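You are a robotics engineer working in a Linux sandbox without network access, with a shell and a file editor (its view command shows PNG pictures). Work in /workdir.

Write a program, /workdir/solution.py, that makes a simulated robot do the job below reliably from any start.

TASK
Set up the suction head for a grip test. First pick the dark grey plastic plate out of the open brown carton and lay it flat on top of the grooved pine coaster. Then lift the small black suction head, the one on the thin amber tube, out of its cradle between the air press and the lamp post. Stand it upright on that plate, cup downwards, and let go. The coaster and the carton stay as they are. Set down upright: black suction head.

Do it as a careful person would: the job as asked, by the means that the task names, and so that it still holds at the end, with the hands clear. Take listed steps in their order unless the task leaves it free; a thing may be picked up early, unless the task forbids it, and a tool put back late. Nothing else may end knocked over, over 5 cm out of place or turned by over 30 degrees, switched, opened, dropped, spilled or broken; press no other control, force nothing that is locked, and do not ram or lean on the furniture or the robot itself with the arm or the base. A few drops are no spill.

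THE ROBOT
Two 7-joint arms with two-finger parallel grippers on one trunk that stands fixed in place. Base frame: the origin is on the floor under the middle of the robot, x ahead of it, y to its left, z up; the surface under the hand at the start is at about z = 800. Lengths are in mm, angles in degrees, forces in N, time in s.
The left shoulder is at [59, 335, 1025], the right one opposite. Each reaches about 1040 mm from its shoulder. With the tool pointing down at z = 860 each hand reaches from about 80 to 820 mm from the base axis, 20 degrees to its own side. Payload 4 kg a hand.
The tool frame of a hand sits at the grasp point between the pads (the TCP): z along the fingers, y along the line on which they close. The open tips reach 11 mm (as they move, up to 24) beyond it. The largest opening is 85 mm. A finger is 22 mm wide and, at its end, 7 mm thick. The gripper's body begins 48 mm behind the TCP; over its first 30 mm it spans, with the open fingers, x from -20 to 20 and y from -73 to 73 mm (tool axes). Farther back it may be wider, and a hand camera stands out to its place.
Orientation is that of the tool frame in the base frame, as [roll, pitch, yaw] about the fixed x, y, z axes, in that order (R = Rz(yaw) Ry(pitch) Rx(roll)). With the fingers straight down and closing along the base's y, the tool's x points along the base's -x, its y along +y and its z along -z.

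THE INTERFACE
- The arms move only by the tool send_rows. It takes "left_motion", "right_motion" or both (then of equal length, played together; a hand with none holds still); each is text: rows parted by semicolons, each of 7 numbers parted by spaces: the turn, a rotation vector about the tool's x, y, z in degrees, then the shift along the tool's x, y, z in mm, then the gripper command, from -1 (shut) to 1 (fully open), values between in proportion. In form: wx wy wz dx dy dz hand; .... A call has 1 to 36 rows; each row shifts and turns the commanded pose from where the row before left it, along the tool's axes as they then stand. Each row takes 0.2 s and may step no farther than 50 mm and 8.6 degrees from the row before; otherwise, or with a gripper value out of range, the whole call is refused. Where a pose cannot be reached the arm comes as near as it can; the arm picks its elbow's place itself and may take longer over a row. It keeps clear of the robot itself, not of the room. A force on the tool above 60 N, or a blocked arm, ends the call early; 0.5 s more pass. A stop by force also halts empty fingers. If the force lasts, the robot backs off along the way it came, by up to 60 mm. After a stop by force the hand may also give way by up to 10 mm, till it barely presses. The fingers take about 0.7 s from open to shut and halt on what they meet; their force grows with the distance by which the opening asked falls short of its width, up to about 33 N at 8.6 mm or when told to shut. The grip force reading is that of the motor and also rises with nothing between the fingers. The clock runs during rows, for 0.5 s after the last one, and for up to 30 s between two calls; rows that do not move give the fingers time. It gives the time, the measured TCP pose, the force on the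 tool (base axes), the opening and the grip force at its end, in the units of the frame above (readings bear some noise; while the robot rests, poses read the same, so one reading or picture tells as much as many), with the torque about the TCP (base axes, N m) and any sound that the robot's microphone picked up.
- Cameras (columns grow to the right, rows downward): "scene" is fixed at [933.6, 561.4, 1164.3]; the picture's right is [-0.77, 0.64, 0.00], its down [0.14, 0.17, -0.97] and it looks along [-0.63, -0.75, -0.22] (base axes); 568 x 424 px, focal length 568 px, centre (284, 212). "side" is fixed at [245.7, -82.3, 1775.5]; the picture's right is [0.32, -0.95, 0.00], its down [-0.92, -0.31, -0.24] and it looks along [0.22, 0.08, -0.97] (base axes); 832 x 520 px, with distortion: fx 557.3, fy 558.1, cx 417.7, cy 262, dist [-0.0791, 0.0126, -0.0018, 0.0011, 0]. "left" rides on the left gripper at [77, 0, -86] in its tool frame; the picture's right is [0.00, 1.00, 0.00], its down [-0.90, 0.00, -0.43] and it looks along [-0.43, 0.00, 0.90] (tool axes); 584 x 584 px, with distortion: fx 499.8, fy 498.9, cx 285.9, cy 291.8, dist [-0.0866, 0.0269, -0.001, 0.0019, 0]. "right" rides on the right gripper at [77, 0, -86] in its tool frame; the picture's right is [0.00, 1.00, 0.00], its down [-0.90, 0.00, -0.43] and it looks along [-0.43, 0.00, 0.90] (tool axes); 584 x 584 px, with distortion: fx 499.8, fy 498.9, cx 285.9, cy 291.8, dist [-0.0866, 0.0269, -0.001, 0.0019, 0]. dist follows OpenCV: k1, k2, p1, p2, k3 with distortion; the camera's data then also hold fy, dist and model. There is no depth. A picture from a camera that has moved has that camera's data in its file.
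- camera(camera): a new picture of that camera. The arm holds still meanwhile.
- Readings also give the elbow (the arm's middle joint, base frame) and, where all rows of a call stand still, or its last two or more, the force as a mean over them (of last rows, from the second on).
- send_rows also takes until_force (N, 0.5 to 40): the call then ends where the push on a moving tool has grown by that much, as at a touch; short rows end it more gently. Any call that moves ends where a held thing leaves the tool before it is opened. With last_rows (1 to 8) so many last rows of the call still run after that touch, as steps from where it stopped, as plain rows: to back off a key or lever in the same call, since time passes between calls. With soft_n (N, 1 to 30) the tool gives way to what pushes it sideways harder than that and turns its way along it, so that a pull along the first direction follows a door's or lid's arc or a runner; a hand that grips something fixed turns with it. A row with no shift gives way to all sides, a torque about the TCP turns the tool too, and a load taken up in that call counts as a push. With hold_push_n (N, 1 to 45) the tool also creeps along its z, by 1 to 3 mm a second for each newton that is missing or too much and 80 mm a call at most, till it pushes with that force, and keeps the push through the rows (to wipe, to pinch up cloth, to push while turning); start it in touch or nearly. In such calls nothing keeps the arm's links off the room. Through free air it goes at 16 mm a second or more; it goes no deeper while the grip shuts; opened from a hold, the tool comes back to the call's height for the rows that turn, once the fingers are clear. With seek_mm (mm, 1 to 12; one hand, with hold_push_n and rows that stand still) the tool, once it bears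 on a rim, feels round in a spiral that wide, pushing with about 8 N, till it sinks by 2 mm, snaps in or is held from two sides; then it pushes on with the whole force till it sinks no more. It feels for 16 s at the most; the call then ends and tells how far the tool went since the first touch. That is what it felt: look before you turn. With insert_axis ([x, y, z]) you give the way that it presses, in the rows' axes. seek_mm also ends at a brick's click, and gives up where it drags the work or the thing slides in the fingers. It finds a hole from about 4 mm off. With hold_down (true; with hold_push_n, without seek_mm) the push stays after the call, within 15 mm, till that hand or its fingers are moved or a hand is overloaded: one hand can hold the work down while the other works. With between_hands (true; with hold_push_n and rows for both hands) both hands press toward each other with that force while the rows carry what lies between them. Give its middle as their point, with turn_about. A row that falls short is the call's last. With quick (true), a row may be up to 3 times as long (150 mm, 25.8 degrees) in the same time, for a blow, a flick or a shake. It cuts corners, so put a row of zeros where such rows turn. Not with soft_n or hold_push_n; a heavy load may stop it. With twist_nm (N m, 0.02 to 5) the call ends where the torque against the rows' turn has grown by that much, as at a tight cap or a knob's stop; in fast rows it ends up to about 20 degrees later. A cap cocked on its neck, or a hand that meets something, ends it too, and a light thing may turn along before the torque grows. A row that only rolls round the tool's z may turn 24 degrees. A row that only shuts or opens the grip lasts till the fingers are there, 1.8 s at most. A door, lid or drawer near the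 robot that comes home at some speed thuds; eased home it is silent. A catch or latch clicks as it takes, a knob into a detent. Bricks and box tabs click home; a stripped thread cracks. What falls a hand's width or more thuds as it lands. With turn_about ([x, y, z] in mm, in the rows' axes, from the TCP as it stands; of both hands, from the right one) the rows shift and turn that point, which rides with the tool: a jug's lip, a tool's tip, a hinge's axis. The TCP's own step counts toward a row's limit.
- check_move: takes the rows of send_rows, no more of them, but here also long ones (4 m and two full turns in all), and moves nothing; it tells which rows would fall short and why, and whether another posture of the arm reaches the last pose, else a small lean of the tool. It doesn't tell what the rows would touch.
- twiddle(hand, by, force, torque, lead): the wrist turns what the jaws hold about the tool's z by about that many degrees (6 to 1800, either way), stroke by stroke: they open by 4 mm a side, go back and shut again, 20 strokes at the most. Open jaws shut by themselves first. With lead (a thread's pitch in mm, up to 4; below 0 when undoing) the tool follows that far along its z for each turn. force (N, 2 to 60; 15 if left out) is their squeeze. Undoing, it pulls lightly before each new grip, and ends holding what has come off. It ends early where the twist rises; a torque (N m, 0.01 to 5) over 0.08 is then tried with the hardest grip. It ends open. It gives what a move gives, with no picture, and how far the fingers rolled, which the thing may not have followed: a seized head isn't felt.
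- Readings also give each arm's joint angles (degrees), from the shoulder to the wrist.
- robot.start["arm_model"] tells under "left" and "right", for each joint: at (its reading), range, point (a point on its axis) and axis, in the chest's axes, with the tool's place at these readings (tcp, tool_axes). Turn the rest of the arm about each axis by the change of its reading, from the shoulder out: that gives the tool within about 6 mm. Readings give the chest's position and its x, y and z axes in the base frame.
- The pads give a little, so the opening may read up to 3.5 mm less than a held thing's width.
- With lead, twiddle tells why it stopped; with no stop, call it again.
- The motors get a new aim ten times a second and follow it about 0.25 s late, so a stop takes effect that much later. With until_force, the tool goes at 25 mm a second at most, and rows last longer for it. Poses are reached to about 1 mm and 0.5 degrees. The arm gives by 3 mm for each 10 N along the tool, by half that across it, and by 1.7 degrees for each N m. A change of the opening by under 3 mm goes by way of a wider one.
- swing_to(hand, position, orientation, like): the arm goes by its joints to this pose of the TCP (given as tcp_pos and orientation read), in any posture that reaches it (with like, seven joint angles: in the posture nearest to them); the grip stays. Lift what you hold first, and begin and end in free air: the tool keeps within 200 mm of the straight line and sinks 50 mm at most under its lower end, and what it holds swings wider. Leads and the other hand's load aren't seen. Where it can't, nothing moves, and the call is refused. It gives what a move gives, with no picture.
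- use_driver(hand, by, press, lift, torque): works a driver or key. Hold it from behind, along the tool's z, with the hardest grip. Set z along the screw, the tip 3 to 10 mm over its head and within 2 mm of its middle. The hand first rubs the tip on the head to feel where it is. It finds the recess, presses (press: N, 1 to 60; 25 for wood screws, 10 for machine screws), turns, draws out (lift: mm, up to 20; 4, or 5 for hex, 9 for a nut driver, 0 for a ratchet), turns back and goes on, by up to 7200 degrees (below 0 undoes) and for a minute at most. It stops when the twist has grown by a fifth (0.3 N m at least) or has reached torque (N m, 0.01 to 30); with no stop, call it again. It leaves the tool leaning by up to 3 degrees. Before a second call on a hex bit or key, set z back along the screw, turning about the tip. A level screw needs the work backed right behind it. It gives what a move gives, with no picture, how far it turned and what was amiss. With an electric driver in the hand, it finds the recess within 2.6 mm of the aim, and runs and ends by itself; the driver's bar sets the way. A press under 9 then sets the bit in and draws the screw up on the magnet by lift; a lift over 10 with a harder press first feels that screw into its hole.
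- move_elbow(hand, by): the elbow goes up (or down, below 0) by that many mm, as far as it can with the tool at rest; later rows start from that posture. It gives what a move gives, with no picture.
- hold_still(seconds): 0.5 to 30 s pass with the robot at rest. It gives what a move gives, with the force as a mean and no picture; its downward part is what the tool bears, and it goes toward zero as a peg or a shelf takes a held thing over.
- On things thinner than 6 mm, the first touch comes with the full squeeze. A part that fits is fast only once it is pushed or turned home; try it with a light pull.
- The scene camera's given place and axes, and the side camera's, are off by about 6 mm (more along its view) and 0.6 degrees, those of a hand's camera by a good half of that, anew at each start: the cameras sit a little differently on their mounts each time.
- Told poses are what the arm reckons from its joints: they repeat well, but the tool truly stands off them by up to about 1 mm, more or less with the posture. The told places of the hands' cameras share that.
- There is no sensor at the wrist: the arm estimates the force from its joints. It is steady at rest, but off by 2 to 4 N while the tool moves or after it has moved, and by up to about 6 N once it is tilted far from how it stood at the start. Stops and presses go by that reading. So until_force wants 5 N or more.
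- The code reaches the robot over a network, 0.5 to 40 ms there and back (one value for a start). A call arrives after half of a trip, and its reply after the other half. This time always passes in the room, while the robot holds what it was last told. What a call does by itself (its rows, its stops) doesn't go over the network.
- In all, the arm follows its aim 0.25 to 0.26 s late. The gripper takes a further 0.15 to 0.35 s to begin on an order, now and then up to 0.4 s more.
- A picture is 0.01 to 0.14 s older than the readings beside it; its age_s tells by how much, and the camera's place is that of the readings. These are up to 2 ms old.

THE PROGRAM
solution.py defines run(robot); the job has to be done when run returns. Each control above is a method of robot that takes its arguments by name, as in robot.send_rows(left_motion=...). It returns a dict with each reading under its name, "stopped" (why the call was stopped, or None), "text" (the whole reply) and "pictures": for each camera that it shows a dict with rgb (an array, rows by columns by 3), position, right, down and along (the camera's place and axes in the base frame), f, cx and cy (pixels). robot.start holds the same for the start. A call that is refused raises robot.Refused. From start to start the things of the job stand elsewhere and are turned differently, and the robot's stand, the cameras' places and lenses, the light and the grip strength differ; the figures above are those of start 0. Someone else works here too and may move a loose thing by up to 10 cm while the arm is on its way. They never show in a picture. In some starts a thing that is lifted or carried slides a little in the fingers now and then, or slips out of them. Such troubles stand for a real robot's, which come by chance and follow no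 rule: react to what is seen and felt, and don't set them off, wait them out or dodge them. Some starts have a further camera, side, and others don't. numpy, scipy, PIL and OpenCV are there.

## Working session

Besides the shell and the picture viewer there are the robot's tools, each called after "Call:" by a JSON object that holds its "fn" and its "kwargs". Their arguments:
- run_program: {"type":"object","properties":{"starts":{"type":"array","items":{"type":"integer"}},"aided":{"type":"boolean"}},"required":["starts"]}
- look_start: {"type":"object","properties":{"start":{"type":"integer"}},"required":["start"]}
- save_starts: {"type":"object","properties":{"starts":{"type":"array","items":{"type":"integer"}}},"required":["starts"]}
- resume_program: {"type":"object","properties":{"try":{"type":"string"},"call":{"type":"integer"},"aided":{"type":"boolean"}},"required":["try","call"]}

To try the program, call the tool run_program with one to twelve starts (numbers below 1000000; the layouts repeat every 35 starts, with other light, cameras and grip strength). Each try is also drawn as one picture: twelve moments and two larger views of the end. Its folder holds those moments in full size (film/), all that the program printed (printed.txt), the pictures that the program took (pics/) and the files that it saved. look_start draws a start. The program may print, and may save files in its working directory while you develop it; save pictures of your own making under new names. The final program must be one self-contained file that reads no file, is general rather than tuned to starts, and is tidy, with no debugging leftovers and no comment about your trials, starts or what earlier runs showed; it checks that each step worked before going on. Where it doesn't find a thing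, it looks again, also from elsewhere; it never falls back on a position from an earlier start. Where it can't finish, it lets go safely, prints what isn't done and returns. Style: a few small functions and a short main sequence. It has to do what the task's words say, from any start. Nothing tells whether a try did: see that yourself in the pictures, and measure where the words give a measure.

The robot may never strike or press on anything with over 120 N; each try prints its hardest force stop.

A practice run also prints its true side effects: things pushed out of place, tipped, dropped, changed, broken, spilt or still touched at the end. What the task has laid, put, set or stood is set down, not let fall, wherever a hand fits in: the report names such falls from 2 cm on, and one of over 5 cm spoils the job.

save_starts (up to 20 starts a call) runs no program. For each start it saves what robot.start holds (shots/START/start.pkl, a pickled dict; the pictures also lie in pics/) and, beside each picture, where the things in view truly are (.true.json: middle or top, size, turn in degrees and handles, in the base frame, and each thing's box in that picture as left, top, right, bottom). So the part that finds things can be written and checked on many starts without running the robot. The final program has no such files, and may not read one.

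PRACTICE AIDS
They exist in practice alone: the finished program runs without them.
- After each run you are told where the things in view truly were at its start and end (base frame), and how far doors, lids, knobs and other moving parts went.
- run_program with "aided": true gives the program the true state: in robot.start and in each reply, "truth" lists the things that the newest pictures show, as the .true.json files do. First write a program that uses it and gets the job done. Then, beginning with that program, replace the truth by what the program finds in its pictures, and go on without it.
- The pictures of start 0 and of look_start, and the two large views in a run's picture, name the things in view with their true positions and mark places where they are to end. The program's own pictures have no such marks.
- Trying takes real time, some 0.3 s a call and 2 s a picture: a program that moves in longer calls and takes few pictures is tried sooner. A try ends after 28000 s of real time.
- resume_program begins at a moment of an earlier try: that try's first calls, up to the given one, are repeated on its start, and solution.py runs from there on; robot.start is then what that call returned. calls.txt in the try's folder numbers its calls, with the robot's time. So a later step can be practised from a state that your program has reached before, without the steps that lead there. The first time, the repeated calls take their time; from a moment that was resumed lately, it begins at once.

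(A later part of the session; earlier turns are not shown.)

Call:
{"fn": "run_program", "kwargs": {"starts": [112,102,109,100], "aided": true}}

```text
start 112: the program ran to its end; ended at 72 s after 52 calls; force stops 0; side effects: none; picture: runs/011_start112/film.png
truly, at the start (base frame, mm): grey plastic plate middle [363.0, 95.0, 811.0], turned -90.0 degrees; grooved pine coaster middle [669.0, -115.0, 864.0], turned -90.0 degrees; black suction head middle [653.0, -245.0, 885.0], turned -90.0 degrees; coaster carton middle [363.0, 95.0, 822.0], turned -90.0 degrees; press platen middle [651.0, 7.0, 946.0], slid to -0.0 (shut 0.0, open 70.0); clamp pad middle [527.0, -84.0, 830.0], slid to -0.0 (shut 0.0, open 30.0); pine blank middle [572.0, 297.0, 834.0], turned -88.0 degrees; pine blank middle [571.0, 297.0, 822.0], turned -88.0 degrees; cork scrap middle [607.0, -338.0, 879.0], turned -90.0 degrees; pine blank middle [572.0, 297.0, 810.0], turned -90.0 degrees; cork scrap middle [627.0, -339.0, 879.0], turned -90.0 degrees; transfer pusher middle [681.0, -219.0, 873.0], slid to -0.0 (shut 0.0, open 122.0); blue parts box middle [570.0, 355.0, 822.0], turned -90.0 degrees; short grey plastic strip middle [543.0, -368.0, 808.0], turned -90.0 degrees; pine blank middle [569.0, 412.0, 834.0], turned -89.0 degrees; blue glue dauber middle [690.0, 295.0, 826.0], turned -80.0 degrees
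truly, at the end (base frame, mm): grey plastic plate middle [673.0, -113.0, 877.0], turned 180.0 degrees; grooved pine coaster middle [670.0, -115.0, 864.0], turned -90.0 degrees; black suction head middle [685.0, -120.0, 908.0], turned -35.0 degrees; press platen middle [651.0, 7.0, 946.0], slid to -0.0 (shut 0.0, open 70.0); clamp pad middle [527.0, -84.0, 830.0], slid to -0.0 (shut 0.0, open 30.0); transfer pusher middle [681.0, -219.0, 873.0], slid to -0.0 (shut 0.0, open 122.0); cork scrap middle [607.0, -338.0, 879.0], turned -90.0 degrees; cork scrap middle [627.0, -339.0, 879.0], turned -90.0 degrees; coaster carton middle [363.0, 95.0, 822.0], turned -90.0 degrees; pine blank middle [569.0, 412.0, 834.0], turned -89.0 degrees; pine blank middle [571.0, 414.0, 822.0], turned -91.0 degrees; cork pad middle [565.0, 565.0, 811.0], turned -90.0 degrees; pine blank middle [570.0, 412.0, 810.0], turned -88.0 degrees; cork pad middle [566.0, 563.0, 808.0], turned -93.0 degrees; cork pad middle [566.0, 566.0, 805.0], turned -88.0 degrees; green cork tray middle [565.0, 565.0, 809.0], turned -90.0 degrees
truly, parts that move: press platen slides from 0 (shut) to 70 (open) mm: -0 at the start, -0 to -0 on the way, -0 at the end; clamp pad slides from 0 (shut) to 30 (open) mm: -0 at the start, -0 to -0 on the way, -0 at the end; transfer pusher slides from 0 (shut) to 122 (open) mm: -0 at the start, -0 to -0 on the way, -0 at the end; fittings drawer slides from 0 (shut) to 340 (open) mm: 0 at the start, 0 to 0 on the way, 0 at the end
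Done: the suction head stands on the plate.

start 102: the program ran to its end; ended at 72 s after 52 calls; force stops 0; side effects: none; picture: runs/011_start102/film.png
truly, at the start (base frame, mm): grey plastic plate middle [364.0, 45.0, 811.0], turned -90.0 degrees; grooved pine coaster middle [669.0, -165.0, 864.0], turned -90.0 degrees; black suction head middle [653.0, -295.0, 885.0], turned -90.0 degrees; coaster carton middle [364.0, 45.0, 822.0], turned -90.0 degrees; press platen middle [651.0, -43.0, 946.0], slid to -0.0 (shut 0.0, open 70.0); clamp pad middle [527.0, -134.0, 830.0], slid to -0.0 (shut 0.0, open 30.0); pine blank middle [572.0, 247.0, 834.0], turned -88.0 degrees; pine blank middle [571.0, 247.0, 822.0], turned -88.0 degrees; pine blank middle [572.0, 247.0, 810.0], turned -90.0 degrees; cork scrap middle [607.0, -388.0, 879.0], turned -90.0 degrees; blue parts box middle [570.0, 305.0, 822.0], turned -90.0 degrees; transfer pusher middle [681.0, -269.0, 873.0], slid to -0.0 (shut 0.0, open 122.0); cork scrap middle [627.0, -389.0, 879.0], turned -90.0 degrees; pine blank middle [569.0, 362.0, 834.0], turned -89.0 degrees; blue glue dauber middle [690.0, 245.0, 826.0], turned -80.0 degrees; pine blank middle [571.0, 364.0, 822.0], turned -91.0 degrees
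truly, at the end (base frame, mm): grey plastic plate middle [672.0, -163.0, 877.0], turned 180.0 degrees; grooved pine coaster middle [669.0, -165.0, 864.0], turned -90.0 degrees; black suction head middle [683.0, -170.0, 908.0], turned -36.0 degrees; press platen middle [651.0, -43.0, 946.0], slid to -0.0 (shut 0.0, open 70.0); clamp pad middle [527.0, -134.0, 830.0], slid to -0.0 (shut 0.0, open 30.0); transfer pusher middle [681.0, -269.0, 873.0], slid to -0.0 (shut 0.0, open 122.0); coaster carton middle [364.0, 45.0, 822.0], turned -90.0 degrees; cork scrap middle [607.0, -388.0, 879.0], turned -90.0 degrees; pine blank middle [569.0, 362.0, 834.0], turned -89.0 degrees; cork scrap middle [627.0, -389.0, 879.0], turned -90.0 degrees; cork pad middle [565.0, 515.0, 811.0], turned -90.0 degrees; cork pad middle [566.0, 513.0, 808.0], turned -93.0 degrees; cork pad middle [566.0, 516.0, 805.0], turned -88.0 degrees; green cork tray middle [565.0, 515.0, 809.0], turned -90.0 degrees; pine blank middle [571.0, 364.0, 822.0], turned -91.0 degrees; pine blank middle [570.0, 362.0, 810.0], turned -88.0 degrees
truly, parts that move: press platen slides from 0 (shut) to 70 (open) mm: -0 at the start, -0 to -0 on the way, -0 at the end; clamp pad slides from 0 (shut) to 30 (open) mm: -0 at the start, -0 to -0 on the way, -0 at the end; transfer pusher slides from 0 (shut) to 122 (open) mm: -0 at the start, -0 to -0 on the way, -0 at the end
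Done: the suction head stands on the plate.

start 109: the program ran to its end; ended at 93 s after 79 calls; force stops 0; side effects: suction head tipped; picture: runs/011_start109/film.png
truly, at the start (base frame, mm): grey plastic plate middle [361.0, 45.0, 811.0], turned -90.0 degrees; grooved pine coaster middle [669.0, -165.0, 864.0], turned -90.0 degrees; black suction head middle [653.0, -295.0, 885.0], turned -90.0 degrees; press platen middle [651.0, -43.0, 946.0], slid to -0.0 (shut 0.0, open 70.0); coaster carton middle [361.0, 45.0, 822.0], turned -90.0 degrees; pine blank middle [572.0, 247.0, 834.0], turned -88.0 degrees; pine blank middle [571.0, 247.0, 822.0], turned -88.0 degrees; pine blank middle [572.0, 247.0, 810.0], turned -90.0 degrees; clamp pad middle [527.0, -134.0, 830.0], slid to -0.0 (shut 0.0, open 30.0); cork scrap middle [607.0, -388.0, 879.0], turned -90.0 degrees; blue parts box middle [570.0, 305.0, 822.0], turned -90.0 degrees; cork scrap middle [627.0, -389.0, 879.0], turned -90.0 degrees; pine blank middle [569.0, 362.0, 834.0], turned -89.0 degrees; transfer pusher middle [681.0, -269.0, 873.0], slid to -0.0 (shut 0.0, open 122.0); blue glue dauber middle [690.0, 245.0, 826.0], turned -80.0 degrees; short grey plastic strip middle [541.0, -418.0, 808.0], turned -90.0 degrees
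truly, at the end (base frame, mm): grey plastic plate middle [670.0, -166.0, 877.0], turned 180.0 degrees; grooved pine coaster middle [669.0, -165.0, 864.0], turned -90.0 degrees; black suction head middle [662.0, -299.0, 894.0], turned -86.0 degrees; press platen middle [651.0, -43.0, 946.0], slid to -0.0 (shut 0.0, open 70.0); transfer pusher middle [681.0, -269.0, 873.0], slid to -0.0 (shut 0.0, open 122.0); clamp pad middle [527.0, -134.0, 830.0], slid to -0.0 (shut 0.0, open 30.0); cork scrap middle [607.0, -388.0, 879.0], turned -90.0 degrees; cork scrap middle [627.0, -389.0, 879.0], turned -90.0 degrees; short grey plastic strip middle [541.0, -418.0, 808.0], turned -90.0 degrees; amber vacuum tube middle [821.0, -325.0, 826.0]; long grey plastic bar middle [541.0, -481.0, 809.0], turned -90.0 degrees; coaster carton middle [361.0, 45.0, 822.0], turned -90.0 degrees; thin grey plastic shim middle [898.0, 25.0, 857.0], turned -90.0 degrees; pine blank middle [862.0, -415.0, 855.0], turned -90.0 degrees; pine blank middle [569.0, 362.0, 834.0], turned -89.0 degrees; pine blank middle [571.0, 364.0, 822.0], turned -91.0 degrees
truly, parts that move: press platen slides from 0 (shut) to 70 (open) mm: -0 at the start, -0 to -0 on the way, -0 at the end; clamp pad slides from 0 (shut) to 30 (open) mm: -0 at the start, -0 to -0 on the way, -0 at the end; transfer pusher slides from 0 (shut) to 122 (open) mm: -0 at the start, -0 to -0 on the way, -0 at the end; fittings drawer slides from 0 (shut) to 340 (open) mm: 0 at the start, 0 to 0 on the way, 0 at the end; feeder pusher slides from 0 (shut) to 106 (open) mm: -0 at the start, -0 to -0 on the way, -0 at the end
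Trouble: the suction head does not come away in the fingers.
Trouble: the suction head is nowhere to be seen.
Trouble: the suction head is nowhere to be seen.
Trouble: the suction head is nowhere to be seen.
Trouble: the suction head is nowhere to be seen.
Stopped: the suction head is nowhere to be seen.
Not done: the suction head is not stood on the plate.

start 100: the program ran to its end; ended at 70 s after 52 calls; force stops 0; side effects: none; picture: runs/011_start100/film.png
truly, at the start (base frame, mm): grey plastic plate middle [408.0, 145.0, 811.0], turned -90.0 degrees; grooved pine coaster middle [719.0, -65.0, 864.0], turned -90.0 degrees; black suction head middle [703.0, -195.0, 885.0], turned -90.0 degrees; coaster carton middle [408.0, 145.0, 822.0], turned -90.0 degrees; clamp pad middle [577.0, -34.0, 830.0], slid to -0.0 (shut 0.0, open 30.0); cork scrap middle [657.0, -288.0, 879.0], turned -90.0 degrees; press platen middle [701.0, 57.0, 946.0], slid to -0.0 (shut 0.0, open 70.0); cork scrap middle [677.0, -289.0, 879.0], turned -90.0 degrees; transfer pusher middle [731.0, -169.0, 873.0], slid to -0.0 (shut 0.0, open 122.0); pine blank middle [622.0, 347.0, 834.0], turned -88.0 degrees; short grey plastic strip middle [588.0, -318.0, 808.0], turned -90.0 degrees; pine blank middle [621.0, 347.0, 822.0], turned -88.0 degrees; clear acrylic offcut middle [494.0, -304.0, 755.0], turned -108.0 degrees; pine blank middle [622.0, 347.0, 810.0], turned -90.0 degrees; long grey plastic bar middle [588.0, -381.0, 809.0], turned -90.0 degrees; blue parts box middle [620.0, 405.0, 822.0], turned -90.0 degrees
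truly, at the end (base frame, mm): grey plastic plate middle [718.0, -65.0, 877.0], turned 180.0 degrees; grooved pine coaster middle [719.0, -65.0, 864.0], turned -90.0 degrees; black suction head middle [727.0, -74.0, 908.0], turned -35.0 degrees; press platen middle [701.0, 57.0, 946.0], slid to -0.0 (shut 0.0, open 70.0); clamp pad middle [577.0, -34.0, 830.0], slid to -0.0 (shut 0.0, open 30.0); transfer pusher middle [731.0, -169.0, 873.0], slid to -0.0 (shut 0.0, open 122.0); cork scrap middle [657.0, -288.0, 879.0], turned -90.0 degrees; cork scrap middle [677.0, -289.0, 879.0], turned -90.0 degrees; coaster carton middle [408.0, 145.0, 822.0], turned -90.0 degrees; short grey plastic strip middle [588.0, -318.0, 808.0], turned -90.0 degrees; pine blank middle [619.0, 462.0, 834.0], turned -89.0 degrees; clear acrylic offcut middle [494.0, -304.0, 755.0], turned -108.0 degrees; pine blank middle [621.0, 464.0, 822.0], turned -91.0 degrees; pine blank middle [620.0, 462.0, 810.0], turned -88.0 degrees
truly, parts that move: clamp pad slides from 0 (shut) to 30 (open) mm: -0 at the start, -0 to -0 on the way, -0 at the end; press platen slides from 0 (shut) to 70 (open) mm: -0 at the start, -0 to -0 on the way, -0 at the end; transfer pusher slides from 0 (shut) to 122 (open) mm: -0 at the start, -0 to -0 on the way, -0 at the end; fittings drawer slides from 0 (shut) to 340 (open) mm: 0 at the start, 0 to 0 on the way, 0 at the end; packing drawer slides from 0 (shut) to 340 (open) mm: 0 at the start, 0 to 0 on the way, 0 at the end; feeder pusher slides from 0 (shut) to 106 (open) mm: -0 at the start, -0 to -0 on the way, -0 at the end
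Done: the suction head stands on the plate.
```

```bash
cd /workdir && python st.py runs/011_*
```

```text
011_start100 70.1 -1 0 0 T892.5 T892.7 rel z877 t0 5 -1 T937.3 T937.2 rel z908 t1 OK
011_start102 71.8 0 0 0 T893.3 T893.1 rel z877 t0 3 14 T940.2 T940.2 rel z908 t1 OK
011_start109 93.0 0 1 1 T893.3 T893.3 rel z877 t0 Trouble: the suction head does not come away in the fingers. T936.3 T936.3 rel z904 t1 Trouble: the suction head is nowhere to be seen. Trouble: the suction head is nowhere to be seen. Trouble: the suction head is nowhere to be seen. Trouble: the suction head is nowhere to be seen. Stopped: the suction head is nowhere to be seen. Not done: the suction head is not stood on the plate.
011_start112 72.3 0 1 0 T892.9 T892.6 rel z877 t0 11 4 T938.1 T938.2 rel z908 t1 OK
('fingers', (10, 10, 14, 0, 0, 0), 0) 4 [0. 0. 0. 0.] [0. 0. 0. 0.] [0. 0. 0. 0.] 0.56 0.67
('coaster', (130, 150, 0, 0, 0, 45), 1250) 4 [ 1.5  0.4  0.  -0.2] [3.5 1.9 0.  0.3] [7.2 3.2 0.  0.7] 0.54 0.58
('plate', (115, 130, 0, 0, 0, 90), 0) 4 [ 0.1  0.2  0.2 -0.3] [0.9 0.8 0.  0.1] [1.3 1.  0.2 0.4] 0.62 0.71
('plate', (40, 40, 0, 0, 0, 30), 0) 4 [ 0.3 -1.1  0.2 -0.3] [0.4 0.4 0.  0.2] [0.8 1.7 0.2 0.6] 0.7 0.72
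('plate', (4, 2, 10, 0, 4, 0), 0) 12 [-0.3 -0.7 -0.3 -0.2] [1.1 0.8 0.6 0.3] [2.2 1.9 1.3 0.5] 0.48 0.63
('coaster', (100, 100, 0, 0, 0, 30), 1100) 3 [ 1.6  0.7  0.  -0.5] [2.2 1.4 0.  0.1] [4.5 2.5 0.  0.6] 0.52 0.56
('plate', (30, 30, 0, 0, 0, 30), 0) 4 [-0.7 -0.2  0.2 -0.4] [2.2 1.5 0.  0.1] [3.1 2.4 0.2 0.6] 0.64 0.71
('suction head', (70, 70, 0, 0, 0, 60), 0) 12 [ 3.6 -1.7 -6.   4.6] [3.4 1.2 4.2 3.3] [6.5 2.7 9.  7.7] 0.26 0.68
('suction head', (12, 12, 0, 0, 0, 0), 0) 4 [-0.5  0.7  0.   0. ] [1.8 1.5 0.  0.3] [2.2 2.4 0.  0.6] 0.5 0.53
('suction head', (4, 2, 10, 0, 4, 0), 0) 6 [-0.6  1.6 -4.5  0.2] [2.2 1.3 4.6 0.4] [ 3.4  3.1 10.2  0.8] 0.4 0.47
('suction head', (12, 12, 0, 0, 0, 25), 0) 3 [-0.4  0.1 -0.3  0.5] [1.2 1.4 0.  0.5] [1.4 2.1 0.3 1.1] 0.42 0.43
('coaster', (100, 100, 0, 0, 0, 30), 1150) 1 [-0.8 -1.3  0.  -0.3] [0. 0. 0. 0.] [0.8 1.3 0.  0.3] 0.57 0.57
('suction head', (35, 25, 0, 0, 0, 60), 0) 8 [-17.  115.1  13.7  10.8] [18.   3.3  0.  12.9] [ 32.7 120.4  13.7  32.7] 0.14 0.23
```

```bash
cd /workdir && cat p1.py
```

```text
"""Lay the grey plate on the pine coaster, then stand the suction head on the plate.

Poses are 4 x 4 matrices in the base frame (mm, degrees). A thing's own frame lies in the middle
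of its top face, x along its length and z up. Things are found by fitting their outlines to
pictures from the right hand's camera.
"""
from collections import namedtuple

import cv2
import numpy as np
from scipy.spatial.transform import Rotation


class Trouble(Exception):
    """A step has not worked."""


# Geometry

def poses(values):
    """Matrices for rows of (x, y, z, roll, pitch, yaw)."""
    frames = np.tile(np.eye(4), (len(values), 1, 1))
    frames[:, :3, :3] = Rotation.from_euler("xyz", values[:, 3:], degrees=True).as_matrix()
    frames[:, :3, 3] = values[:, :3]
    return frames


def pose(x=0, y=0, z=0, roll=0, pitch=0, yaw=0):
    return poses(np.array([[x, y, z, roll, pitch, yaw]], float))[0]


def aim(x, y, z, heading, lean):
    """Tool pose with the camera's side towards heading and the fingers leaning that way."""
    return pose(x, y, z, 180, -lean, heading)


def raised(frame, by):
    return pose(z=by) @ frame


def heading_of(frame):
    return np.degrees(np.arctan2(frame[1, 0], frame[0, 0]))


def tilt_of(frame):
    return np.degrees(np.arccos(np.clip(frame[2, 2], -1, 1)))


def facing(frame, heading):
    """The frame or its half turn about z, whichever points nearer to heading."""
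    return frame if np.cos(np.radians(heading_of(frame) - heading)) >= 0 else frame @ pose(yaw=180)


def distance(first, second):
    return np.linalg.norm(first[:3, 3] - second[:3, 3])


def between(first, second):
    """The second pose as seen from the first."""
    return np.linalg.inv(first) @ second


def turn_of(frame):
    return Rotation.from_matrix(frame[:3, :3]).as_rotvec(degrees=True)


# Outlines and how well a picture agrees with them

Shape = namedtuple("Shape", "name edges thickness rate least")


def rectangle(x0, x1, half_width, z=0):
    """Edges as (start, end, outward): the two along x, then the ends at x1 and x0."""
    w = half_width
    return [[(x0, -w, z), (x1, -w, z), (0, -1, 0)], [(x0, w, z), (x1, w, z), (0, 1, 0)],
            [(x1, -w, z), (x1, w, z), (1, 0, 0)], [(x0, -w, z), (x0, w, z), (-1, 0, 0)]]


def pad_flank(side):
    """Edges of the light flank of one finger pad, in the tool frame at full opening."""
    inner, outer = 44.3 * side, 49.3 * side
    return [[(11, inner, -27.5), (11, inner, 7.3), (0, -side, 0)],
            [(11, inner, -27.5), (11, outer, -27.5), (0, 0, -1)],
            [(11, outer, -15.5), (11, outer, 7.3), (0, side, 0)],
            [(11, 42.6 * side, 7.3), (11, outer, 7.3), (0, 0, 1)],
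            [(-11, 42.6 * side, -17.5), (-11, 42.6 * side, 5.3), (-0.5, -0.85 * side, 0)]]


def share(amount, half):
    """Mean along each edge of a score from 0 to 1 that is 0.5 where amount equals half."""
    amount = np.maximum(amount, 0)
    return (amount / (amount + half)).mean(axis=-1)


def contrast(inside, outside):
    return share(np.linalg.norm(inside - outside, axis=-1), 6)


def lighter(inside, outside):
    return share(inside[..., 0] - outside[..., 0], 6)


def yellower(inside, outside):
    return share(inside[..., 2] - outside[..., 2], 6)


def not_grey(colours, darkest, lightest):
    lightness, blue_yellow = colours[..., 0], colours[..., 2]
    return share(abs(lightness - lightness.clip(darkest, lightest)) + abs(blue_yellow - blue_yellow.clip(-6, 4)), 6)


def rate_fingers(inside, outside):
    flanks = lighter(inside, outside)[:, [0, 1, 5, 6]]
    return 0.6 * contrast(inside, outside).mean(axis=1) + 0.4 * flanks.mean(axis=1)


def rate_coaster(inside, outside):
    edges = yellower(inside, outside)
    return 0.7 * edges.mean(axis=1) + 0.3 * edges.min(axis=1)


def rate_plate(inside, outside):
    """An evenly grey patch with four clear edges, best of all on cardboard or pine."""
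    edges = contrast(inside, outside)
    uneven = share(abs(inside[..., 0] - inside[..., 0].mean(axis=(1, 2), keepdims=True)) - 4, 12)
    extras = 0.2 * yellower(outside, inside) - not_grey(inside, 16, 52) - uneven
    return 0.6 * edges.mean(axis=1) + 0.4 * edges.min(axis=1) + extras.mean(axis=1)


def rate_head(inside, outside):
    """The first four edges are the black body's, the others those of its brass fitting."""
    body = lighter(inside[:, :4], outside[:, :4]) - not_grey(inside[:, :4], 0, 45)
    return 0.5 * body.mean(axis=1) + 0.5 * yellower(inside[:, 4:], outside[:, 4:]).mean(axis=1)


FINGERS = Shape("fingers", pad_flank(-1) + pad_flank(1), 0, rate_fingers, 0.45)
COASTER = Shape("coaster", rectangle(-47.5, 47.5, 47.5)[:3], 0, rate_coaster, 0.37)
PLATE = Shape("plate", rectangle(-43.5, 43.5, 25.5), 14.7, rate_plate, 0.35)
HEAD = Shape("suction head", rectangle(-17.3, 17.3, 7.7) + rectangle(22.5, 28.6, 4.9, -9.4)[:2]
             + rectangle(31.6, 41.9, 5.1, -9.4)[:2] + rectangle(22.5, 41.9, 2.4, -5)[2:], 0, rate_head, 0.3)


class Picture:
    def __init__(self, data, mount_error=0, gains=1):
        self.axes = np.array([data["right"], data["down"], data["along"]], float)
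        self.eye = np.array(data["position"], float) + mount_error
        self.lens = [float(v) for v in (data["f"], data.get("fy", data["f"]), data["cx"], data["cy"])]
        self.distortion = [float(v) for v in data.get("dist", np.zeros(5))]
        self.rgb = cv2.GaussianBlur(np.asarray(data["rgb"], np.float32), (0, 0), 1.0)
        self.lab = cv2.cvtColor(np.minimum(self.rgb * gains / 255, 1).astype(np.float32), cv2.COLOR_RGB2Lab)

    def pixels(self, seen):
        """Columns and rows of points given in the camera's axes."""
        x, y = (np.clip(seen[..., k] / np.maximum(seen[..., 2], 1), -1, 1) for k in (0, 1))
        (fx, fy, cx, cy), (k1, k2, p1, p2, k3) = self.lens, self.distortion
        r = x * x + y * y
        gain = 1 + r * (k1 + r * (k2 + r * k3))
        return (fx * (x * gain + 2 * p1 * x * y + p2 * (r + 2 * x * x)) + cx,
                fy * (y * gain + 2 * p2 * x * y + p1 * (r + 2 * y * y)) + cy)

    def colours(self, frames, points):
        """Lab colours [frame, *point, channel] at points that ride in each of the frames."""
        turn = (self.axes @ frames[:, :3, :3]).astype(np.float32)
        shift = ((frames[:, :3, 3] - self.eye) @ self.axes.T).astype(np.float32)
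        seen = points.reshape(-1, 3).astype(np.float32) @ turn.transpose(0, 2, 1) + shift[:, None]
        lab = cv2.remap(self.lab, *self.pixels(seen), cv2.INTER_LINEAR, borderMode=cv2.BORDER_REPLICATE)
        return lab.reshape(len(frames), *points.shape)

    def fit(self, shape, around, span):
        """Best pose and rating within span (x, y, z, roll, pitch, yaw) of around, by ever finer grids."""
        start, end, out = np.array(shape.edges, float).transpose(1, 0, 2)
        lever = np.linalg.norm(np.r_[start, end], axis=1).max()
        unit = np.r_[1, 1, 1, [np.degrees(1 / lever)] * 3]
        reach, step, samples = np.array(span) / unit, 1.0, 5
        while np.prod(2 * np.ceil(reach / step) + 1) > 250000:
            step *= 1.1
        counts = np.ceil(reach / step)
        while step > 0.2:
            on = start[:, None] + np.linspace(0.1, 0.9, samples)[:, None] * (end - start)[:, None]
            faces_eye = ((between(around, pose(*self.eye))[:3, 3] - start) * out).sum(axis=1) > 0
            gap, flank = out[:, None] * (step + 0.25), np.outer(faces_eye, [0, 0, shape.thickness])[:, None]
            points = np.stack([on - gap, on + gap - flank])
            grid = np.stack(np.meshgrid(*(np.arange(-n, n + 1) for n in counts)), -1).reshape(-1, 6) * step * unit
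            ratings = np.concatenate([shape.rate(*self.colours(around @ poses(part), points).swapaxes(0, 1))
                                      for part in np.array_split(grid, len(grid) // 4000 + 1)])
            around = around @ pose(*grid[ratings.argmax()])
            counts, step, samples = 2 * (reach > 0), 0.7 * step, 12
        return around, ratings.max()
```

```bash
cd /workdir && cat p2.py && cat dev.py
```

```text
# The hands

WIDEST = 85


class Hand:
    def __init__(self, robot, side):
        self.robot, self.side, self.opening = robot, side, WIDEST
        self.mount_error, self.gains = np.zeros(3), np.ones(3)
        self.grasp, self.trail = None, []  # the last grasp, and the poses passed since
        self.note(robot.start)

    def note(self, reply):
        self.pose = pose(*reply[f"{self.side}_tcp_pos"], *reply[f"{self.side}_orientation"])
        self.width = reply[f"{self.side}_width"]
        return reply["stopped"]

    def send(self, rows, **options):
        """Play the rows; give the reason if they were stopped."""
        grip = 2 * self.opening / WIDEST - 1
        lines = [" ".join(f"{v:.3f}" for v in (*row, grip)) for row in rows]
        for first in range(0, len(lines), 36):
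            motion = {f"{self.side}_motion": ";".join(lines[first:first + 36])}
            stopped = self.note(self.robot.send_rows(**motion, **options))
            if stopped:
                return stopped
        return None

    def rows(self, goals, step):
        """Rows along straight lines through the goals."""
        rows = []
        for here, goal in zip((self.pose, *goals), goals):
            change = between(here, goal)
            turn, shift = turn_of(change), change[:3, 3]
            count = int(max(np.linalg.norm(shift) / step, np.linalg.norm(turn) / 7)) + 1
            for k in range(count):
                back = Rotation.from_rotvec(-turn * k / count, degrees=True)
                rows.append([*turn / count, *back.apply(shift / count)])
        return rows

    def move(self, *goals, step=35):
        stopped = self.send(self.rows(goals, step))
        if stopped or distance(self.pose, goals[-1]) > 12:
            raise Trouble(f"the {self.side} hand's move fell short ({stopped or 'out of reach'})")
        self.trail += goals

    def feel(self, goal, step, force):
        """Go towards the goal, but no farther than a touch; give the distance left."""
        self.send(self.rows([goal], step), until_force=force)
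        return distance(self.pose, goal)

    def jaws(self, opening):
        self.opening = opening
        self.send([[0] * 6] * 2)

    def holds(self):
        return self.opening == 0 and abs(self.width - self.grasp.width) < 3.5

    def swing(self, goal, like):
        angles = Rotation.from_matrix(goal[:3, :3]).as_euler("xyz", degrees=True)
        stopped = self.note(self.robot.swing_to(hand=self.side, position=goal[:3, 3].tolist(),
                                                orientation=angles.tolist(), like=like))
        if stopped:
            raise Trouble(f"the {self.side} arm did not reach its working posture ({stopped})")

    def look(self):
        data = self.robot.camera(camera=self.side)["pictures"][self.side]
        return Picture(data, self.pose[:3, :3] @ self.mount_error, self.gains)

    def find(self, shape, around, span, leaning=False):
        """The shape's pose in a new picture, or None. If leaning, it need not lie level."""
        picture = self.look()
        found, rating = picture.fit(shape, around, span)
        if leaning and rating < shape.least + 0.25:
            free, free_rating = picture.fit(shape, found, (8, 8, 20, 24, 24, 8))
            if free_rating > max(rating + 0.1, shape.least + 0.15):
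                found, rating = free, free_rating
        return found if rating >= shape.least else None


# The work station; "nest" is the coaster's frame

BENCH = 800
PLATE_IN_CARTON = BENCH + 4 + PLATE.thickness
COASTER_TOP = BENCH + 70
HEAD_IN_CRADLE = BENCH + 108
HEAD_HEIGHT = 46
CLEAR_HEIGHT = BENCH + 165
APPROACH = 27  # the last stretch down goes by feel

WORKING_POSTURE = [82, 30, 60, 80, -35, 80, 68]
OVER_BENCH = aim(380, 60, 1050, 90, 10)
OVER_STATION = aim(500, -85, 1130, 0, 35)

# Tool poses in the nest's frame: the way in between the press and the lamp post, and two viewpoints.
LOW_BEFORE_GAP = aim(-275, 70, 20, 50, 10)
HIGH_BEFORE_GAP = aim(-195, 5, 135, 15, 10)
BEFORE_NEST = aim(-70, -5, 145, 0, 16)
BESIDE_NEST = aim(-35, -50, 115, 0, 10)
OVER_CRADLE = aim(-25, -85, 100, 0, 6)

# pose: of the tool in the thing's frame; hover: height for the last look; near: what that look covers.
Grasp = namedtuple("Grasp", "shape pose opening width hover near")
PLATE_GRASP = Grasp(PLATE, aim(0, 0, -12.2, 0, 10) @ pose(z=-20.6), 63, 51, 65, (40, 40, 0, 0, 0, 30))
HEAD_GRASP = Grasp(HEAD, aim(1.5, 0, -17, 0, 14) @ pose(z=-24), 28, 16.5, 25, (12, 12, 0, 0, 0, 0))


# Finding things

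def search(hand, shape, views, leaning=False):
    """Look from one viewpoint after another; a view is (viewpoint, middle of the area, span)."""
    for viewpoint, around, span in views:
        if distance(hand.pose, viewpoint) > 3:
            hand.move(viewpoint)
        found = hand.find(shape, around, span, leaning)
        if found is not None:
            return found
    raise Trouble(f"the {shape.name} is nowhere to be seen")


def find_coaster(hand):
    area = pose(690, -115, COASTER_TOP), (130, 150, 0, 0, 0, 45)
    return search(hand, COASTER, [(pose(x, y) @ OVER_STATION, *area) for x, y in ((0, 0), (45, 10), (-40, 10))])


def find_plate(hand, nest):
    """In the carton or elsewhere on the free strip of the bench, or else about the coaster."""
    level = PLATE_IN_CARTON - COASTER_TOP
    views = [(nest @ aim(-290, y, 180, 90, 10), nest @ pose(-320, y + 10, level), (115, 130, 0, 0, 0, 90))
             for y in (190, 300, 70)]
    area = nest @ pose(z=PLATE.thickness), (70, 70, 0, 0, 0, 90)
    views += [(OVER_STATION, *area), (nest @ BESIDE_NEST, *area)]
    return search(hand, PLATE, views, leaning=True)


def find_head(hand, nest, plate):
    """In or near its cradle, or else standing on the plate."""
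    cradle = nest @ pose(0, -115, HEAD_IN_CRADLE - COASTER_TOP, yaw=-90), (70, 70, 0, 0, 0, 60)
    on_plate = plate @ pose(z=HEAD_HEIGHT, yaw=-45), (35, 25, 0, 0, 0, 60)
    return search(hand, HEAD, [(nest @ OVER_CRADLE, *cradle), (nest @ BESIDE_NEST, *on_plate),
                               (nest @ BESIDE_NEST, *cradle), (nest @ BEFORE_NEST, *on_plate)])


# Handling things

def pick(hand, grasp, place, lift):
    """Look once more from close by, grip the thing and lift it."""
    hand.opening = grasp.opening
    hand.move(*(raised(place @ grasp.pose, grasp.hover + extra) for extra in (20, 0)))
    place = hand.find(grasp.shape, place, grasp.near, leaning=grasp is PLATE_GRASP)
    if place is None:
        raise Trouble(f"the {grasp.shape.name} is no longer where it was")
    goal = place @ grasp.pose
    hand.move(raised(goal, grasp.hover - 5))
    if hand.feel(goal, 5, 9) > 4:
        raise Trouble(f"the fingers do not get round the {grasp.shape.name}")
    hand.grasp, hand.trail = grasp, [goal]
    hand.jaws(0)
    if not hand.holds() or hand.feel(raised(goal, 10), 5, 15) > 5:
        raise Trouble(f"the {grasp.shape.name} does not come away in the fingers")
    hand.move(raised(goal, lift), step=15)
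    check_hold(hand)


def check_hold(hand):
    """Make sure that the load is still there; give how far it has slid down in the fingers."""
    gripped = hand.pose @ np.linalg.inv(hand.grasp.pose)
    seen = hand.find(hand.grasp.shape, raised(gripped, -5), (4, 2, 10, 0, 4, 0)) if hand.holds() else None
    if seen is None:
        raise Trouble(f"the {hand.grasp.shape.name} has slipped")
    return gripped[2, 3] - seen[2, 3]


def set_down(hand, goal):
    """Lower the load towards the tool pose until it bears on what is below, let go and rise."""
    if distance(hand.pose, raised(goal, APPROACH)) > 3:
        hand.move(raised(goal, APPROACH), step=25)
    left = np.inf
    for _ in range(4):
        before, left = left, hand.feel(raised(goal, -6), 1.8, 6)
        if left < 2 or before - left < 2:
            break
    if not hand.holds():
        raise Trouble(f"the {hand.grasp.shape.name} has slipped")
    hand.jaws(hand.grasp.opening + 5)
    hand.move(raised(hand.pose, 40), step=12)


def back_off(hand):
    """Take any load back along the way it came and set it down, then raise the hand."""
    if hand.holds() and hand.trail:
        source, *way = hand.trail
        hand.trail = []
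        if way:
            hand.move(*reversed(way), step=25)
        set_down(hand, source)
    if hand.opening == 0:
        hand.jaws(min(hand.width + 12, WIDEST))
    hand.move(raised(hand.pose, max(CLEAR_HEIGHT - hand.pose[2, 3], 0)), step=15)


def let_go(hand):
    """The last resort: set any load down on whatever is below it."""
    if hand.opening == 0:
        start = hand.pose
        if hand.holds():
            hand.feel(raised(start, BENCH + 20 - start[2, 3]), 3, 6)
        hand.jaws(min(hand.width + 12, WIDEST))
        hand.feel(raised(start, 20), 5, 20)


# The job

def get_ready(hand):
    """Clear the left hand away and bring the right one over the bench, clear of the lamp post."""
    Hand(hand.robot, "left").move(aim(330, 480, 1150, -130, 0))
    hand.move(aim(340, -100, 1100, heading_of(hand.pose), 0))
    hand.swing(OVER_BENCH, WORKING_POSTURE)


def set_up_camera(hand):
    """Take white from the steel bench, and the camera's true place from the fingers in its picture."""
    rgb = hand.look().rgb.reshape(-1, 3)
    lit = rgb[rgb.max(axis=1) < 245]
    hand.gains = 165 / np.median(lit[lit.min(axis=1) >= np.percentile(lit.min(axis=1), 25)], axis=0)
    for viewpoint in (OVER_BENCH, pose(y=-90) @ OVER_BENCH, pose(-50, 120) @ OVER_BENCH):
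        hand.move(viewpoint)
        seen = hand.find(FINGERS, hand.pose, (10, 10, 14, 0, 0, 0))
        if seen is not None:
            hand.mount_error = -between(hand.pose, seen)[:3, 3]
            return
    raise Trouble("the hand's camera does not show the fingers")


def lay_plate(hand):
    """Give the poses of the coaster and of the plate lying on it."""
    nest = find_coaster(hand)
    plate = find_plate(hand, nest)
    on_bench = between(nest, plate)[0, 3] < -150
    pick(hand, PLATE_GRASP, facing(plate, 60 if on_bench else -30), 62)
    if on_bench:
        hand.move(nest @ LOW_BEFORE_GAP)
        if check_hold(hand) > 5:
            below = pose(*hand.pose[:2, 3], BENCH + PLATE.thickness, yaw=heading_of(hand.pose))
            set_down(hand, below @ PLATE_GRASP.pose)
            raise Trouble("the plate keeps sliding in the fingers")
        hand.move(nest @ HIGH_BEFORE_GAP, nest @ BEFORE_NEST)
    area = nest, (100, 100, 0, 0, 0, 30)
    nest = search(hand, COASTER, [(nest @ pose(x) @ BEFORE_NEST, *area) for x in (0, -30)])
    check_hold(hand)
    place = nest @ pose(z=PLATE.thickness)
    hand.move(raised(place @ PLATE_GRASP.pose, 70))
    set_down(hand, place @ PLATE_GRASP.pose)
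    area = place, (30, 30, 0, 0, 0, 30)
    plate = search(hand, PLATE, [(raised(hand.pose, 35), *area), (nest @ BESIDE_NEST, *area)], leaning=True)
    if distance(plate, place) > 15 or tilt_of(plate) > 6:
        raise Trouble("the plate does not lie flat on the middle of the coaster")
    return nest, plate


def stand_head(hand, nest, plate):
    pick(hand, HEAD_GRASP, find_head(hand, nest, plate), 50)
    place = plate @ pose(z=HEAD_HEIGHT, yaw=-35)  # the fitting points the way that the tube runs
    hand.move(raised(place @ HEAD_GRASP.pose, APPROACH), step=15)
    check_hold(hand)
    set_down(hand, place @ HEAD_GRASP.pose)
    area = place, (12, 12, 0, 0, 0, 25)
    search(hand, HEAD, [(nest @ viewpoint, *area) for viewpoint in (BESIDE_NEST, BEFORE_NEST)])


def attempt(step, hand, *known):
    """Do a step; after a trouble, back off and begin it anew with a fresh look."""
    for tries_left in range(4, -1, -1):
        try:
            return step(hand, *known)
        except Trouble as trouble:
            print(f"Trouble: {trouble}.")
            back_off(hand)
            if not tries_left:
                raise


def run(robot):
    hand = Hand(robot, "right")
    to_do = ["the plate is not laid on the coaster", "the suction head is not stood on the plate"]
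    try:
        get_ready(hand)
        set_up_camera(hand)
        nest, plate = attempt(lay_plate, hand)
        to_do.pop(0)
        attempt(stand_head, hand, nest, plate)
        to_do.pop(0)
        hand.move(nest @ BEFORE_NEST, OVER_STATION)
    except (Trouble, robot.Refused) as trouble:
        print(f"Stopped: {trouble}.")
        let_go(hand)
    print(f"Not done: {' and '.join(to_do)}." if to_do else "Done: the suction head stands on the plate.")


# ---- dev logging
import json as _json, time as _time
_run, _fit = run, Picture.fit
def _log(*a): print(*a, file=open('log.txt', 'a'))
_N = {'grey plastic plate': 'plate', 'coaster carton': 'carton', 'grooved pine coaster': 'coaster', 'black suction head': 'head'}
def _v(F): return [round(float(v), 1) for v in (*F[:3, 3], *Rotation.from_matrix(F[:3, :3]).as_euler('xyz', degrees=True))]
def _lfit(self, shape, around, span):
    t = _time.process_time(); F, r = _fit(self, shape, around, span)
    _log('FIT', _json.dumps(dict(name=shape.name, at=_v(F), r=round(float(r), 2), around=_v(around), span=[float(s) for s in span], eye=[round(float(v), 2) for v in self.eye], t=round(_time.process_time() - t, 1))))
    return F, r
Picture.fit = _lfit
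class _Proxy:
    def __init__(s, robot): s.r = robot; s.start = robot.start; s.Refused = robot.Refused; s.g = 1
    def __getattr__(s, name):
        def call(**k):
            if name == 'send_rows' and 'right_motion' in k:
                g = float(k['right_motion'].split()[-1])
                if s.g == -1 and g > -1: s.camera(camera='right')
                s.g = g
            r = getattr(s.r, name)(**k)
            if name == 'camera':
                _log('LOOK', _json.dumps({_N[t['name']]: [*t['centre'], t['yaw'], t['tilt']] for t in r.get('truth', []) if t['name'] in _N}))
            elif 'clock' in r:
                extra = [l for l in r['text'].split('\n') if not l.startswith(('left', 'right', 'chest', 'clock', 'stop'))]
                _log('CALL', _json.dumps(dict(f=name, t=r['clock'], p=[*r['right_tcp_pos'], *r['right_orientation']], w=r['right_width'], gf=r['right_grip_force'], F=r['right_wrist_force'], q=r['right_joint angles'], stop=r['stopped'], x=extra, o={a: b for a, b in k.items() if a.startswith('until')})))
            return r
        return call
_print = print
def _tee(*a, **k):
    _print(*a, **k)
    if not k: _print('TXT', *a, file=open('log.txt', 'a'))
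print = _tee
def run(robot):
    _run(_Proxy(robot))
```

```bash
cd /workdir && python lg.py -c runs/011_start109 | tail -60; cat runs/011_start109/printed.txt | tail
```

```text
  36.8 send_ [ 665.1 -166.3  919.9  179.6  -10.    -0.2] w 50.8 F [ 0.8 -0.9 -1.9]   
  41.4 send_ [ 665.2 -166.4  893.3 -179.8  -10.1   -0.6] w 50.8 F [ 0.4 -2.  -1.2] {'until_force': 6} stopped in row 19 (right hand): the force on the tool changed by as much as was asked; the 
  42.8 send_ [ 665.3 -166.4  893.3 -179.8  -10.1   -0.5] w 50.8 F [ 1.1 -1.5 -1.4] {'until_force': 6} stopped in row 4 (right hand): the force on the tool changed by as much as was asked; the  
  44.1 send_ [ 665.3 -166.2  893.6 -180.    -9.9   -0.5] w 68.4 F [ 0.9 -1.  -1.2]   
  45.4 send_ [ 664.8 -166.   933.1 -180.    -9.9   -0.5] w 68.4 F [ 1.  -0.9  0.4]   
  46.3 send_ [ 664.9 -166.7  968.4 -180.    -9.9   -0.5] w 68.4 F [ 1.9 -0.6 -2.7]   
    fit 11 plate [ 666.9 -167.3  884.7    0.     0.    -0.6] 0.64 err [-3.1 -1.3  0.2 -0.6] tilt 0
  48.0 send_ [ 642.7 -250.5  969.9 -179.9   -6.1   -0.4] w 68.4 F [-0.2 -1.2  1. ]   
    fit 12 suction head [ 650.8 -283.3  908.     0.     0.   -90.1] 0.63 err [-2.2 -1.3  0.  -0.1] tilt 0
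  52.0 send_ [ 650.2 -279.6  939.4  179.9  -14.2  -90. ] w 28.4 F [ 1.6  0.7 -0.2]   
    fit 13 suction head [ 650.8 -281.1  908.     0.     0.   -90.1] 0.5 err [-2.2  0.9  0.  -0.1] tilt 0
  52.7 send_ [ 651.4 -277.1  934.2  179.9  -14.2  -90. ] w 28.4 F [ 1.1 -1.6  0.4]   
  54.0 send_ [ 650.6 -277.   917.  -179.6  -13.9  -90.1] w 28.4 F [ 0.8 -3.2  4.9] {'until_force': 9}  
  55.3 send_ [ 651.6 -275.5  917.4 -179.5  -13.6  -90. ] w 16.7 F [ 2.9 -1.6  5. ]   
  56.3 send_ [ 651.8 -276.8  919.3 -179.9  -14.   -90.1] w 16.7 F [ 4.9 -3.4 -2.9] {'until_force': 15}  
     TXT Trouble: the suction head does not come away in the fingers.
  57.1 send_ [ 649.3 -277.1  942.4  179.5  -14.1  -90.3] w 16.7 F [ 0.3 -0.2 -2. ]   
  59.1 send_ [ 650.  -277.2  936.3  179.6  -14.1  -90.3] w 16.5 F [-0.3 -2.1  0.6] {'until_force': 6} stopped in row 7 (right hand): the force on the tool changed by as much as was asked; the  
  60.4 send_ [ 649.9 -277.3  936.3  179.6  -14.1  -90.3] w 16.5 F [-0.6 -1.4  0.4] {'until_force': 6} stopped in row 4 (right hand): the force on the tool changed by as much as was asked; the  
  62.1 send_ [ 649.9 -277.3  936.3  179.6  -14.1  -90.3] w 32.8 F [-1.  -1.1  0.1]   
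  63.5 send_ [ 649.3 -277.2  975.7  179.6  -14.1  -90.3] w 32.8 F [ 1.6 -0.9  0.6]   
  64.2 send_ [ 649.3 -277.1  975.9  179.6  -14.1  -90.3] w 32.8 F [ 1.9 -0.8  0.6]   
  67.3 send_ [ 642.3 -251.1  970.3 -179.7   -6.1   -0.1] w 32.8 F [ 1.2 -1.8 -0.5]   
    fit 15 suction head [ 666.7 -288.2  908.     0.     0.   -79.2] 0.29 err [ 5.6 -2.2 -9.   6.8] tilt 58
  68.9 send_ [ 633.1 -217.   984.4  180.   -10.2   -0.5] w 32.8 F [ 2.8 -1.  -1.2]   
    fit 16 suction head [ 636.9 -173.8  930.7    0.     0.   -80.6] 0.22 err [-24.2 112.2  13.7   5.4] tilt 58
    fit 17 suction head [ 667.2 -288.4  908.     0.     0.   -79.4] 0.29 err [ 6.1 -2.4 -9.   6.6] tilt 58
  71.4 send_ [ 598.4 -170.3 1015.1  179.8  -15.8   -0.4] w 32.8 F [ 2.3 -0.6 -1.6]   
    fit 18 suction head [ 674.7 -170.8  930.7    0.     0.   -53.3] 0.17 err [ 13.6 115.2  13.7  32.7] tilt 58
     TXT Trouble: the suction head is nowhere to be seen.
  72.8 send_ [ 598.2 -170.2 1015.3  179.8  -15.7   -0.4] w 32.8 F [ 2.2 -1.4 -1.8]   
  73.9 send_ [ 642.9 -251.   969.4 -179.8   -6.    -0.3] w 32.8 F [-0.7  0.1  0.3]   
    fit 19 suction head [ 667.1 -287.9  908.     0.     0.   -78.4] 0.29 err [ 6.  -1.9 -9.   7.6] tilt 58
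  75.5 send_ [ 633.2 -216.7  985.4  179.8  -10.1   -0.4] w 32.8 F [ 1.9 -0.4 -0.3]   
    fit 20 suction head [ 636.5 -173.4  930.7    0.     0.   -80.2] 0.23 err [-24.6 112.6  13.7   5.8] tilt 58
    fit 21 suction head [ 667.2 -288.4  908.     0.     0.   -79.5] 0.29 err [ 6.1 -2.4 -9.   6.5] tilt 58
  78.0 send_ [ 598.  -170.1 1015.2 -180.   -16.2   -0.2] w 32.8 F [ 1.3  0.7 -1.6]   
    fit 22 suction head [ 674.8 -171.1  930.7    0.     0.   -53.4] 0.17 err [ 13.7 114.9  13.7  32.6] tilt 58
     TXT Trouble: the suction head is nowhere to be seen.
  79.4 send_ [ 598.2 -170.2 1015.  -180.   -16.1   -0.2] w 32.8 F [ 2.   0.4 -1.8]   
  80.5 send_ [ 641.9 -250.8  970.  -180.    -5.9   -0.2] w 32.8 F [ 0.8 -1.5 -1. ]   
    fit 23 suction head [ 666.8 -288.6  908.     0.     0.   -78.9] 0.3 err [ 5.7 -2.6 -9.   7.1] tilt 58
  82.2 send_ [ 633.  -216.8  985.2  179.9  -10.    -0.4] w 32.8 F [ 1.4 -0.4  0.8]   
    fit 24 suction head [ 636.8 -173.6  930.7    0.     0.   -80.1] 0.22 err [-24.3 112.4  13.7   5.9] tilt 58
    fit 25 suction head [ 667.5 -288.7  908.     0.     0.   -79.7] 0.28 err [ 6.4 -2.7 -9.   6.3] tilt 58
  84.7 send_ [ 598.5 -170.1 1015.5 -179.8  -16.1   -0.3] w 32.8 F [ 2.3  0.2 -3.5]   
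    fit 26 suction head [ 628.4 -165.6  930.7    0.     0.   -86.9] 0.15 err [-32.7 120.4  13.7  -0.9] tilt 58
     TXT Trouble: the suction head is nowhere to be seen.
  86.2 send_ [ 598.8 -170.6 1015.2 -179.8  -16.    -0.3] w 32.8 F [ 1.4  0.1 -2.2]   
  87.3 send_ [ 642.7 -250.3  969.4 -179.8   -5.8   -0.2] w 32.8 F [ 0.9 -1.8  0.7]   
    fit 27 suction head [ 666.7 -288.7  908.     0.     0.   -78.3] 0.3 err [ 5.6 -2.7 -9.   7.7] tilt 58
  89.2 send_ [ 632.1 -217.3  985.5  179.7  -10.2   -0.6] w 32.8 F [ 0.2 -0.7 -1.2]   
    fit 28 suction head [ 636.4 -173.9  930.7    0.     0.   -79.9] 0.21 err [-24.7 112.1  13.7   6.1] tilt 58
    fit 29 suction head [ 667.6 -288.4  908.     0.     0.   -79.6] 0.26 err [ 6.5 -2.4 -9.   6.4] tilt 58
  91.6 send_ [ 598.3 -170.5 1014.8 -179.8  -16.2   -0.4] w 32.8 F [ 1.   0.4 -2.4]   
    fit 30 suction head [ 628.5 -165.6  930.7    0.     0.   -87.2] 0.14 err [-32.6 120.4  13.7  -1.2] tilt 58
     TXT Trouble: the suction head is nowhere to be seen.
  93.0 send_ [ 598.4 -170.6 1014.6 -179.9  -16.1   -0.3] w 32.8 F [ 0.6  0.4 -2.7]   
     TXT Stopped: the suction head is nowhere to be seen.
     TXT Not done: the suction head is not stood on the plate.
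Trouble: the suction head does not come away in the fingers.
Trouble: the suction head is nowhere to be seen.
Trouble: the suction head is nowhere to be seen.
Trouble: the suction head is nowhere to be seen.
Trouble: the suction head is nowhere to be seen.
Stopped: the suction head is nowhere to be seen.
Not done: the suction head is not stood on the plate.
```

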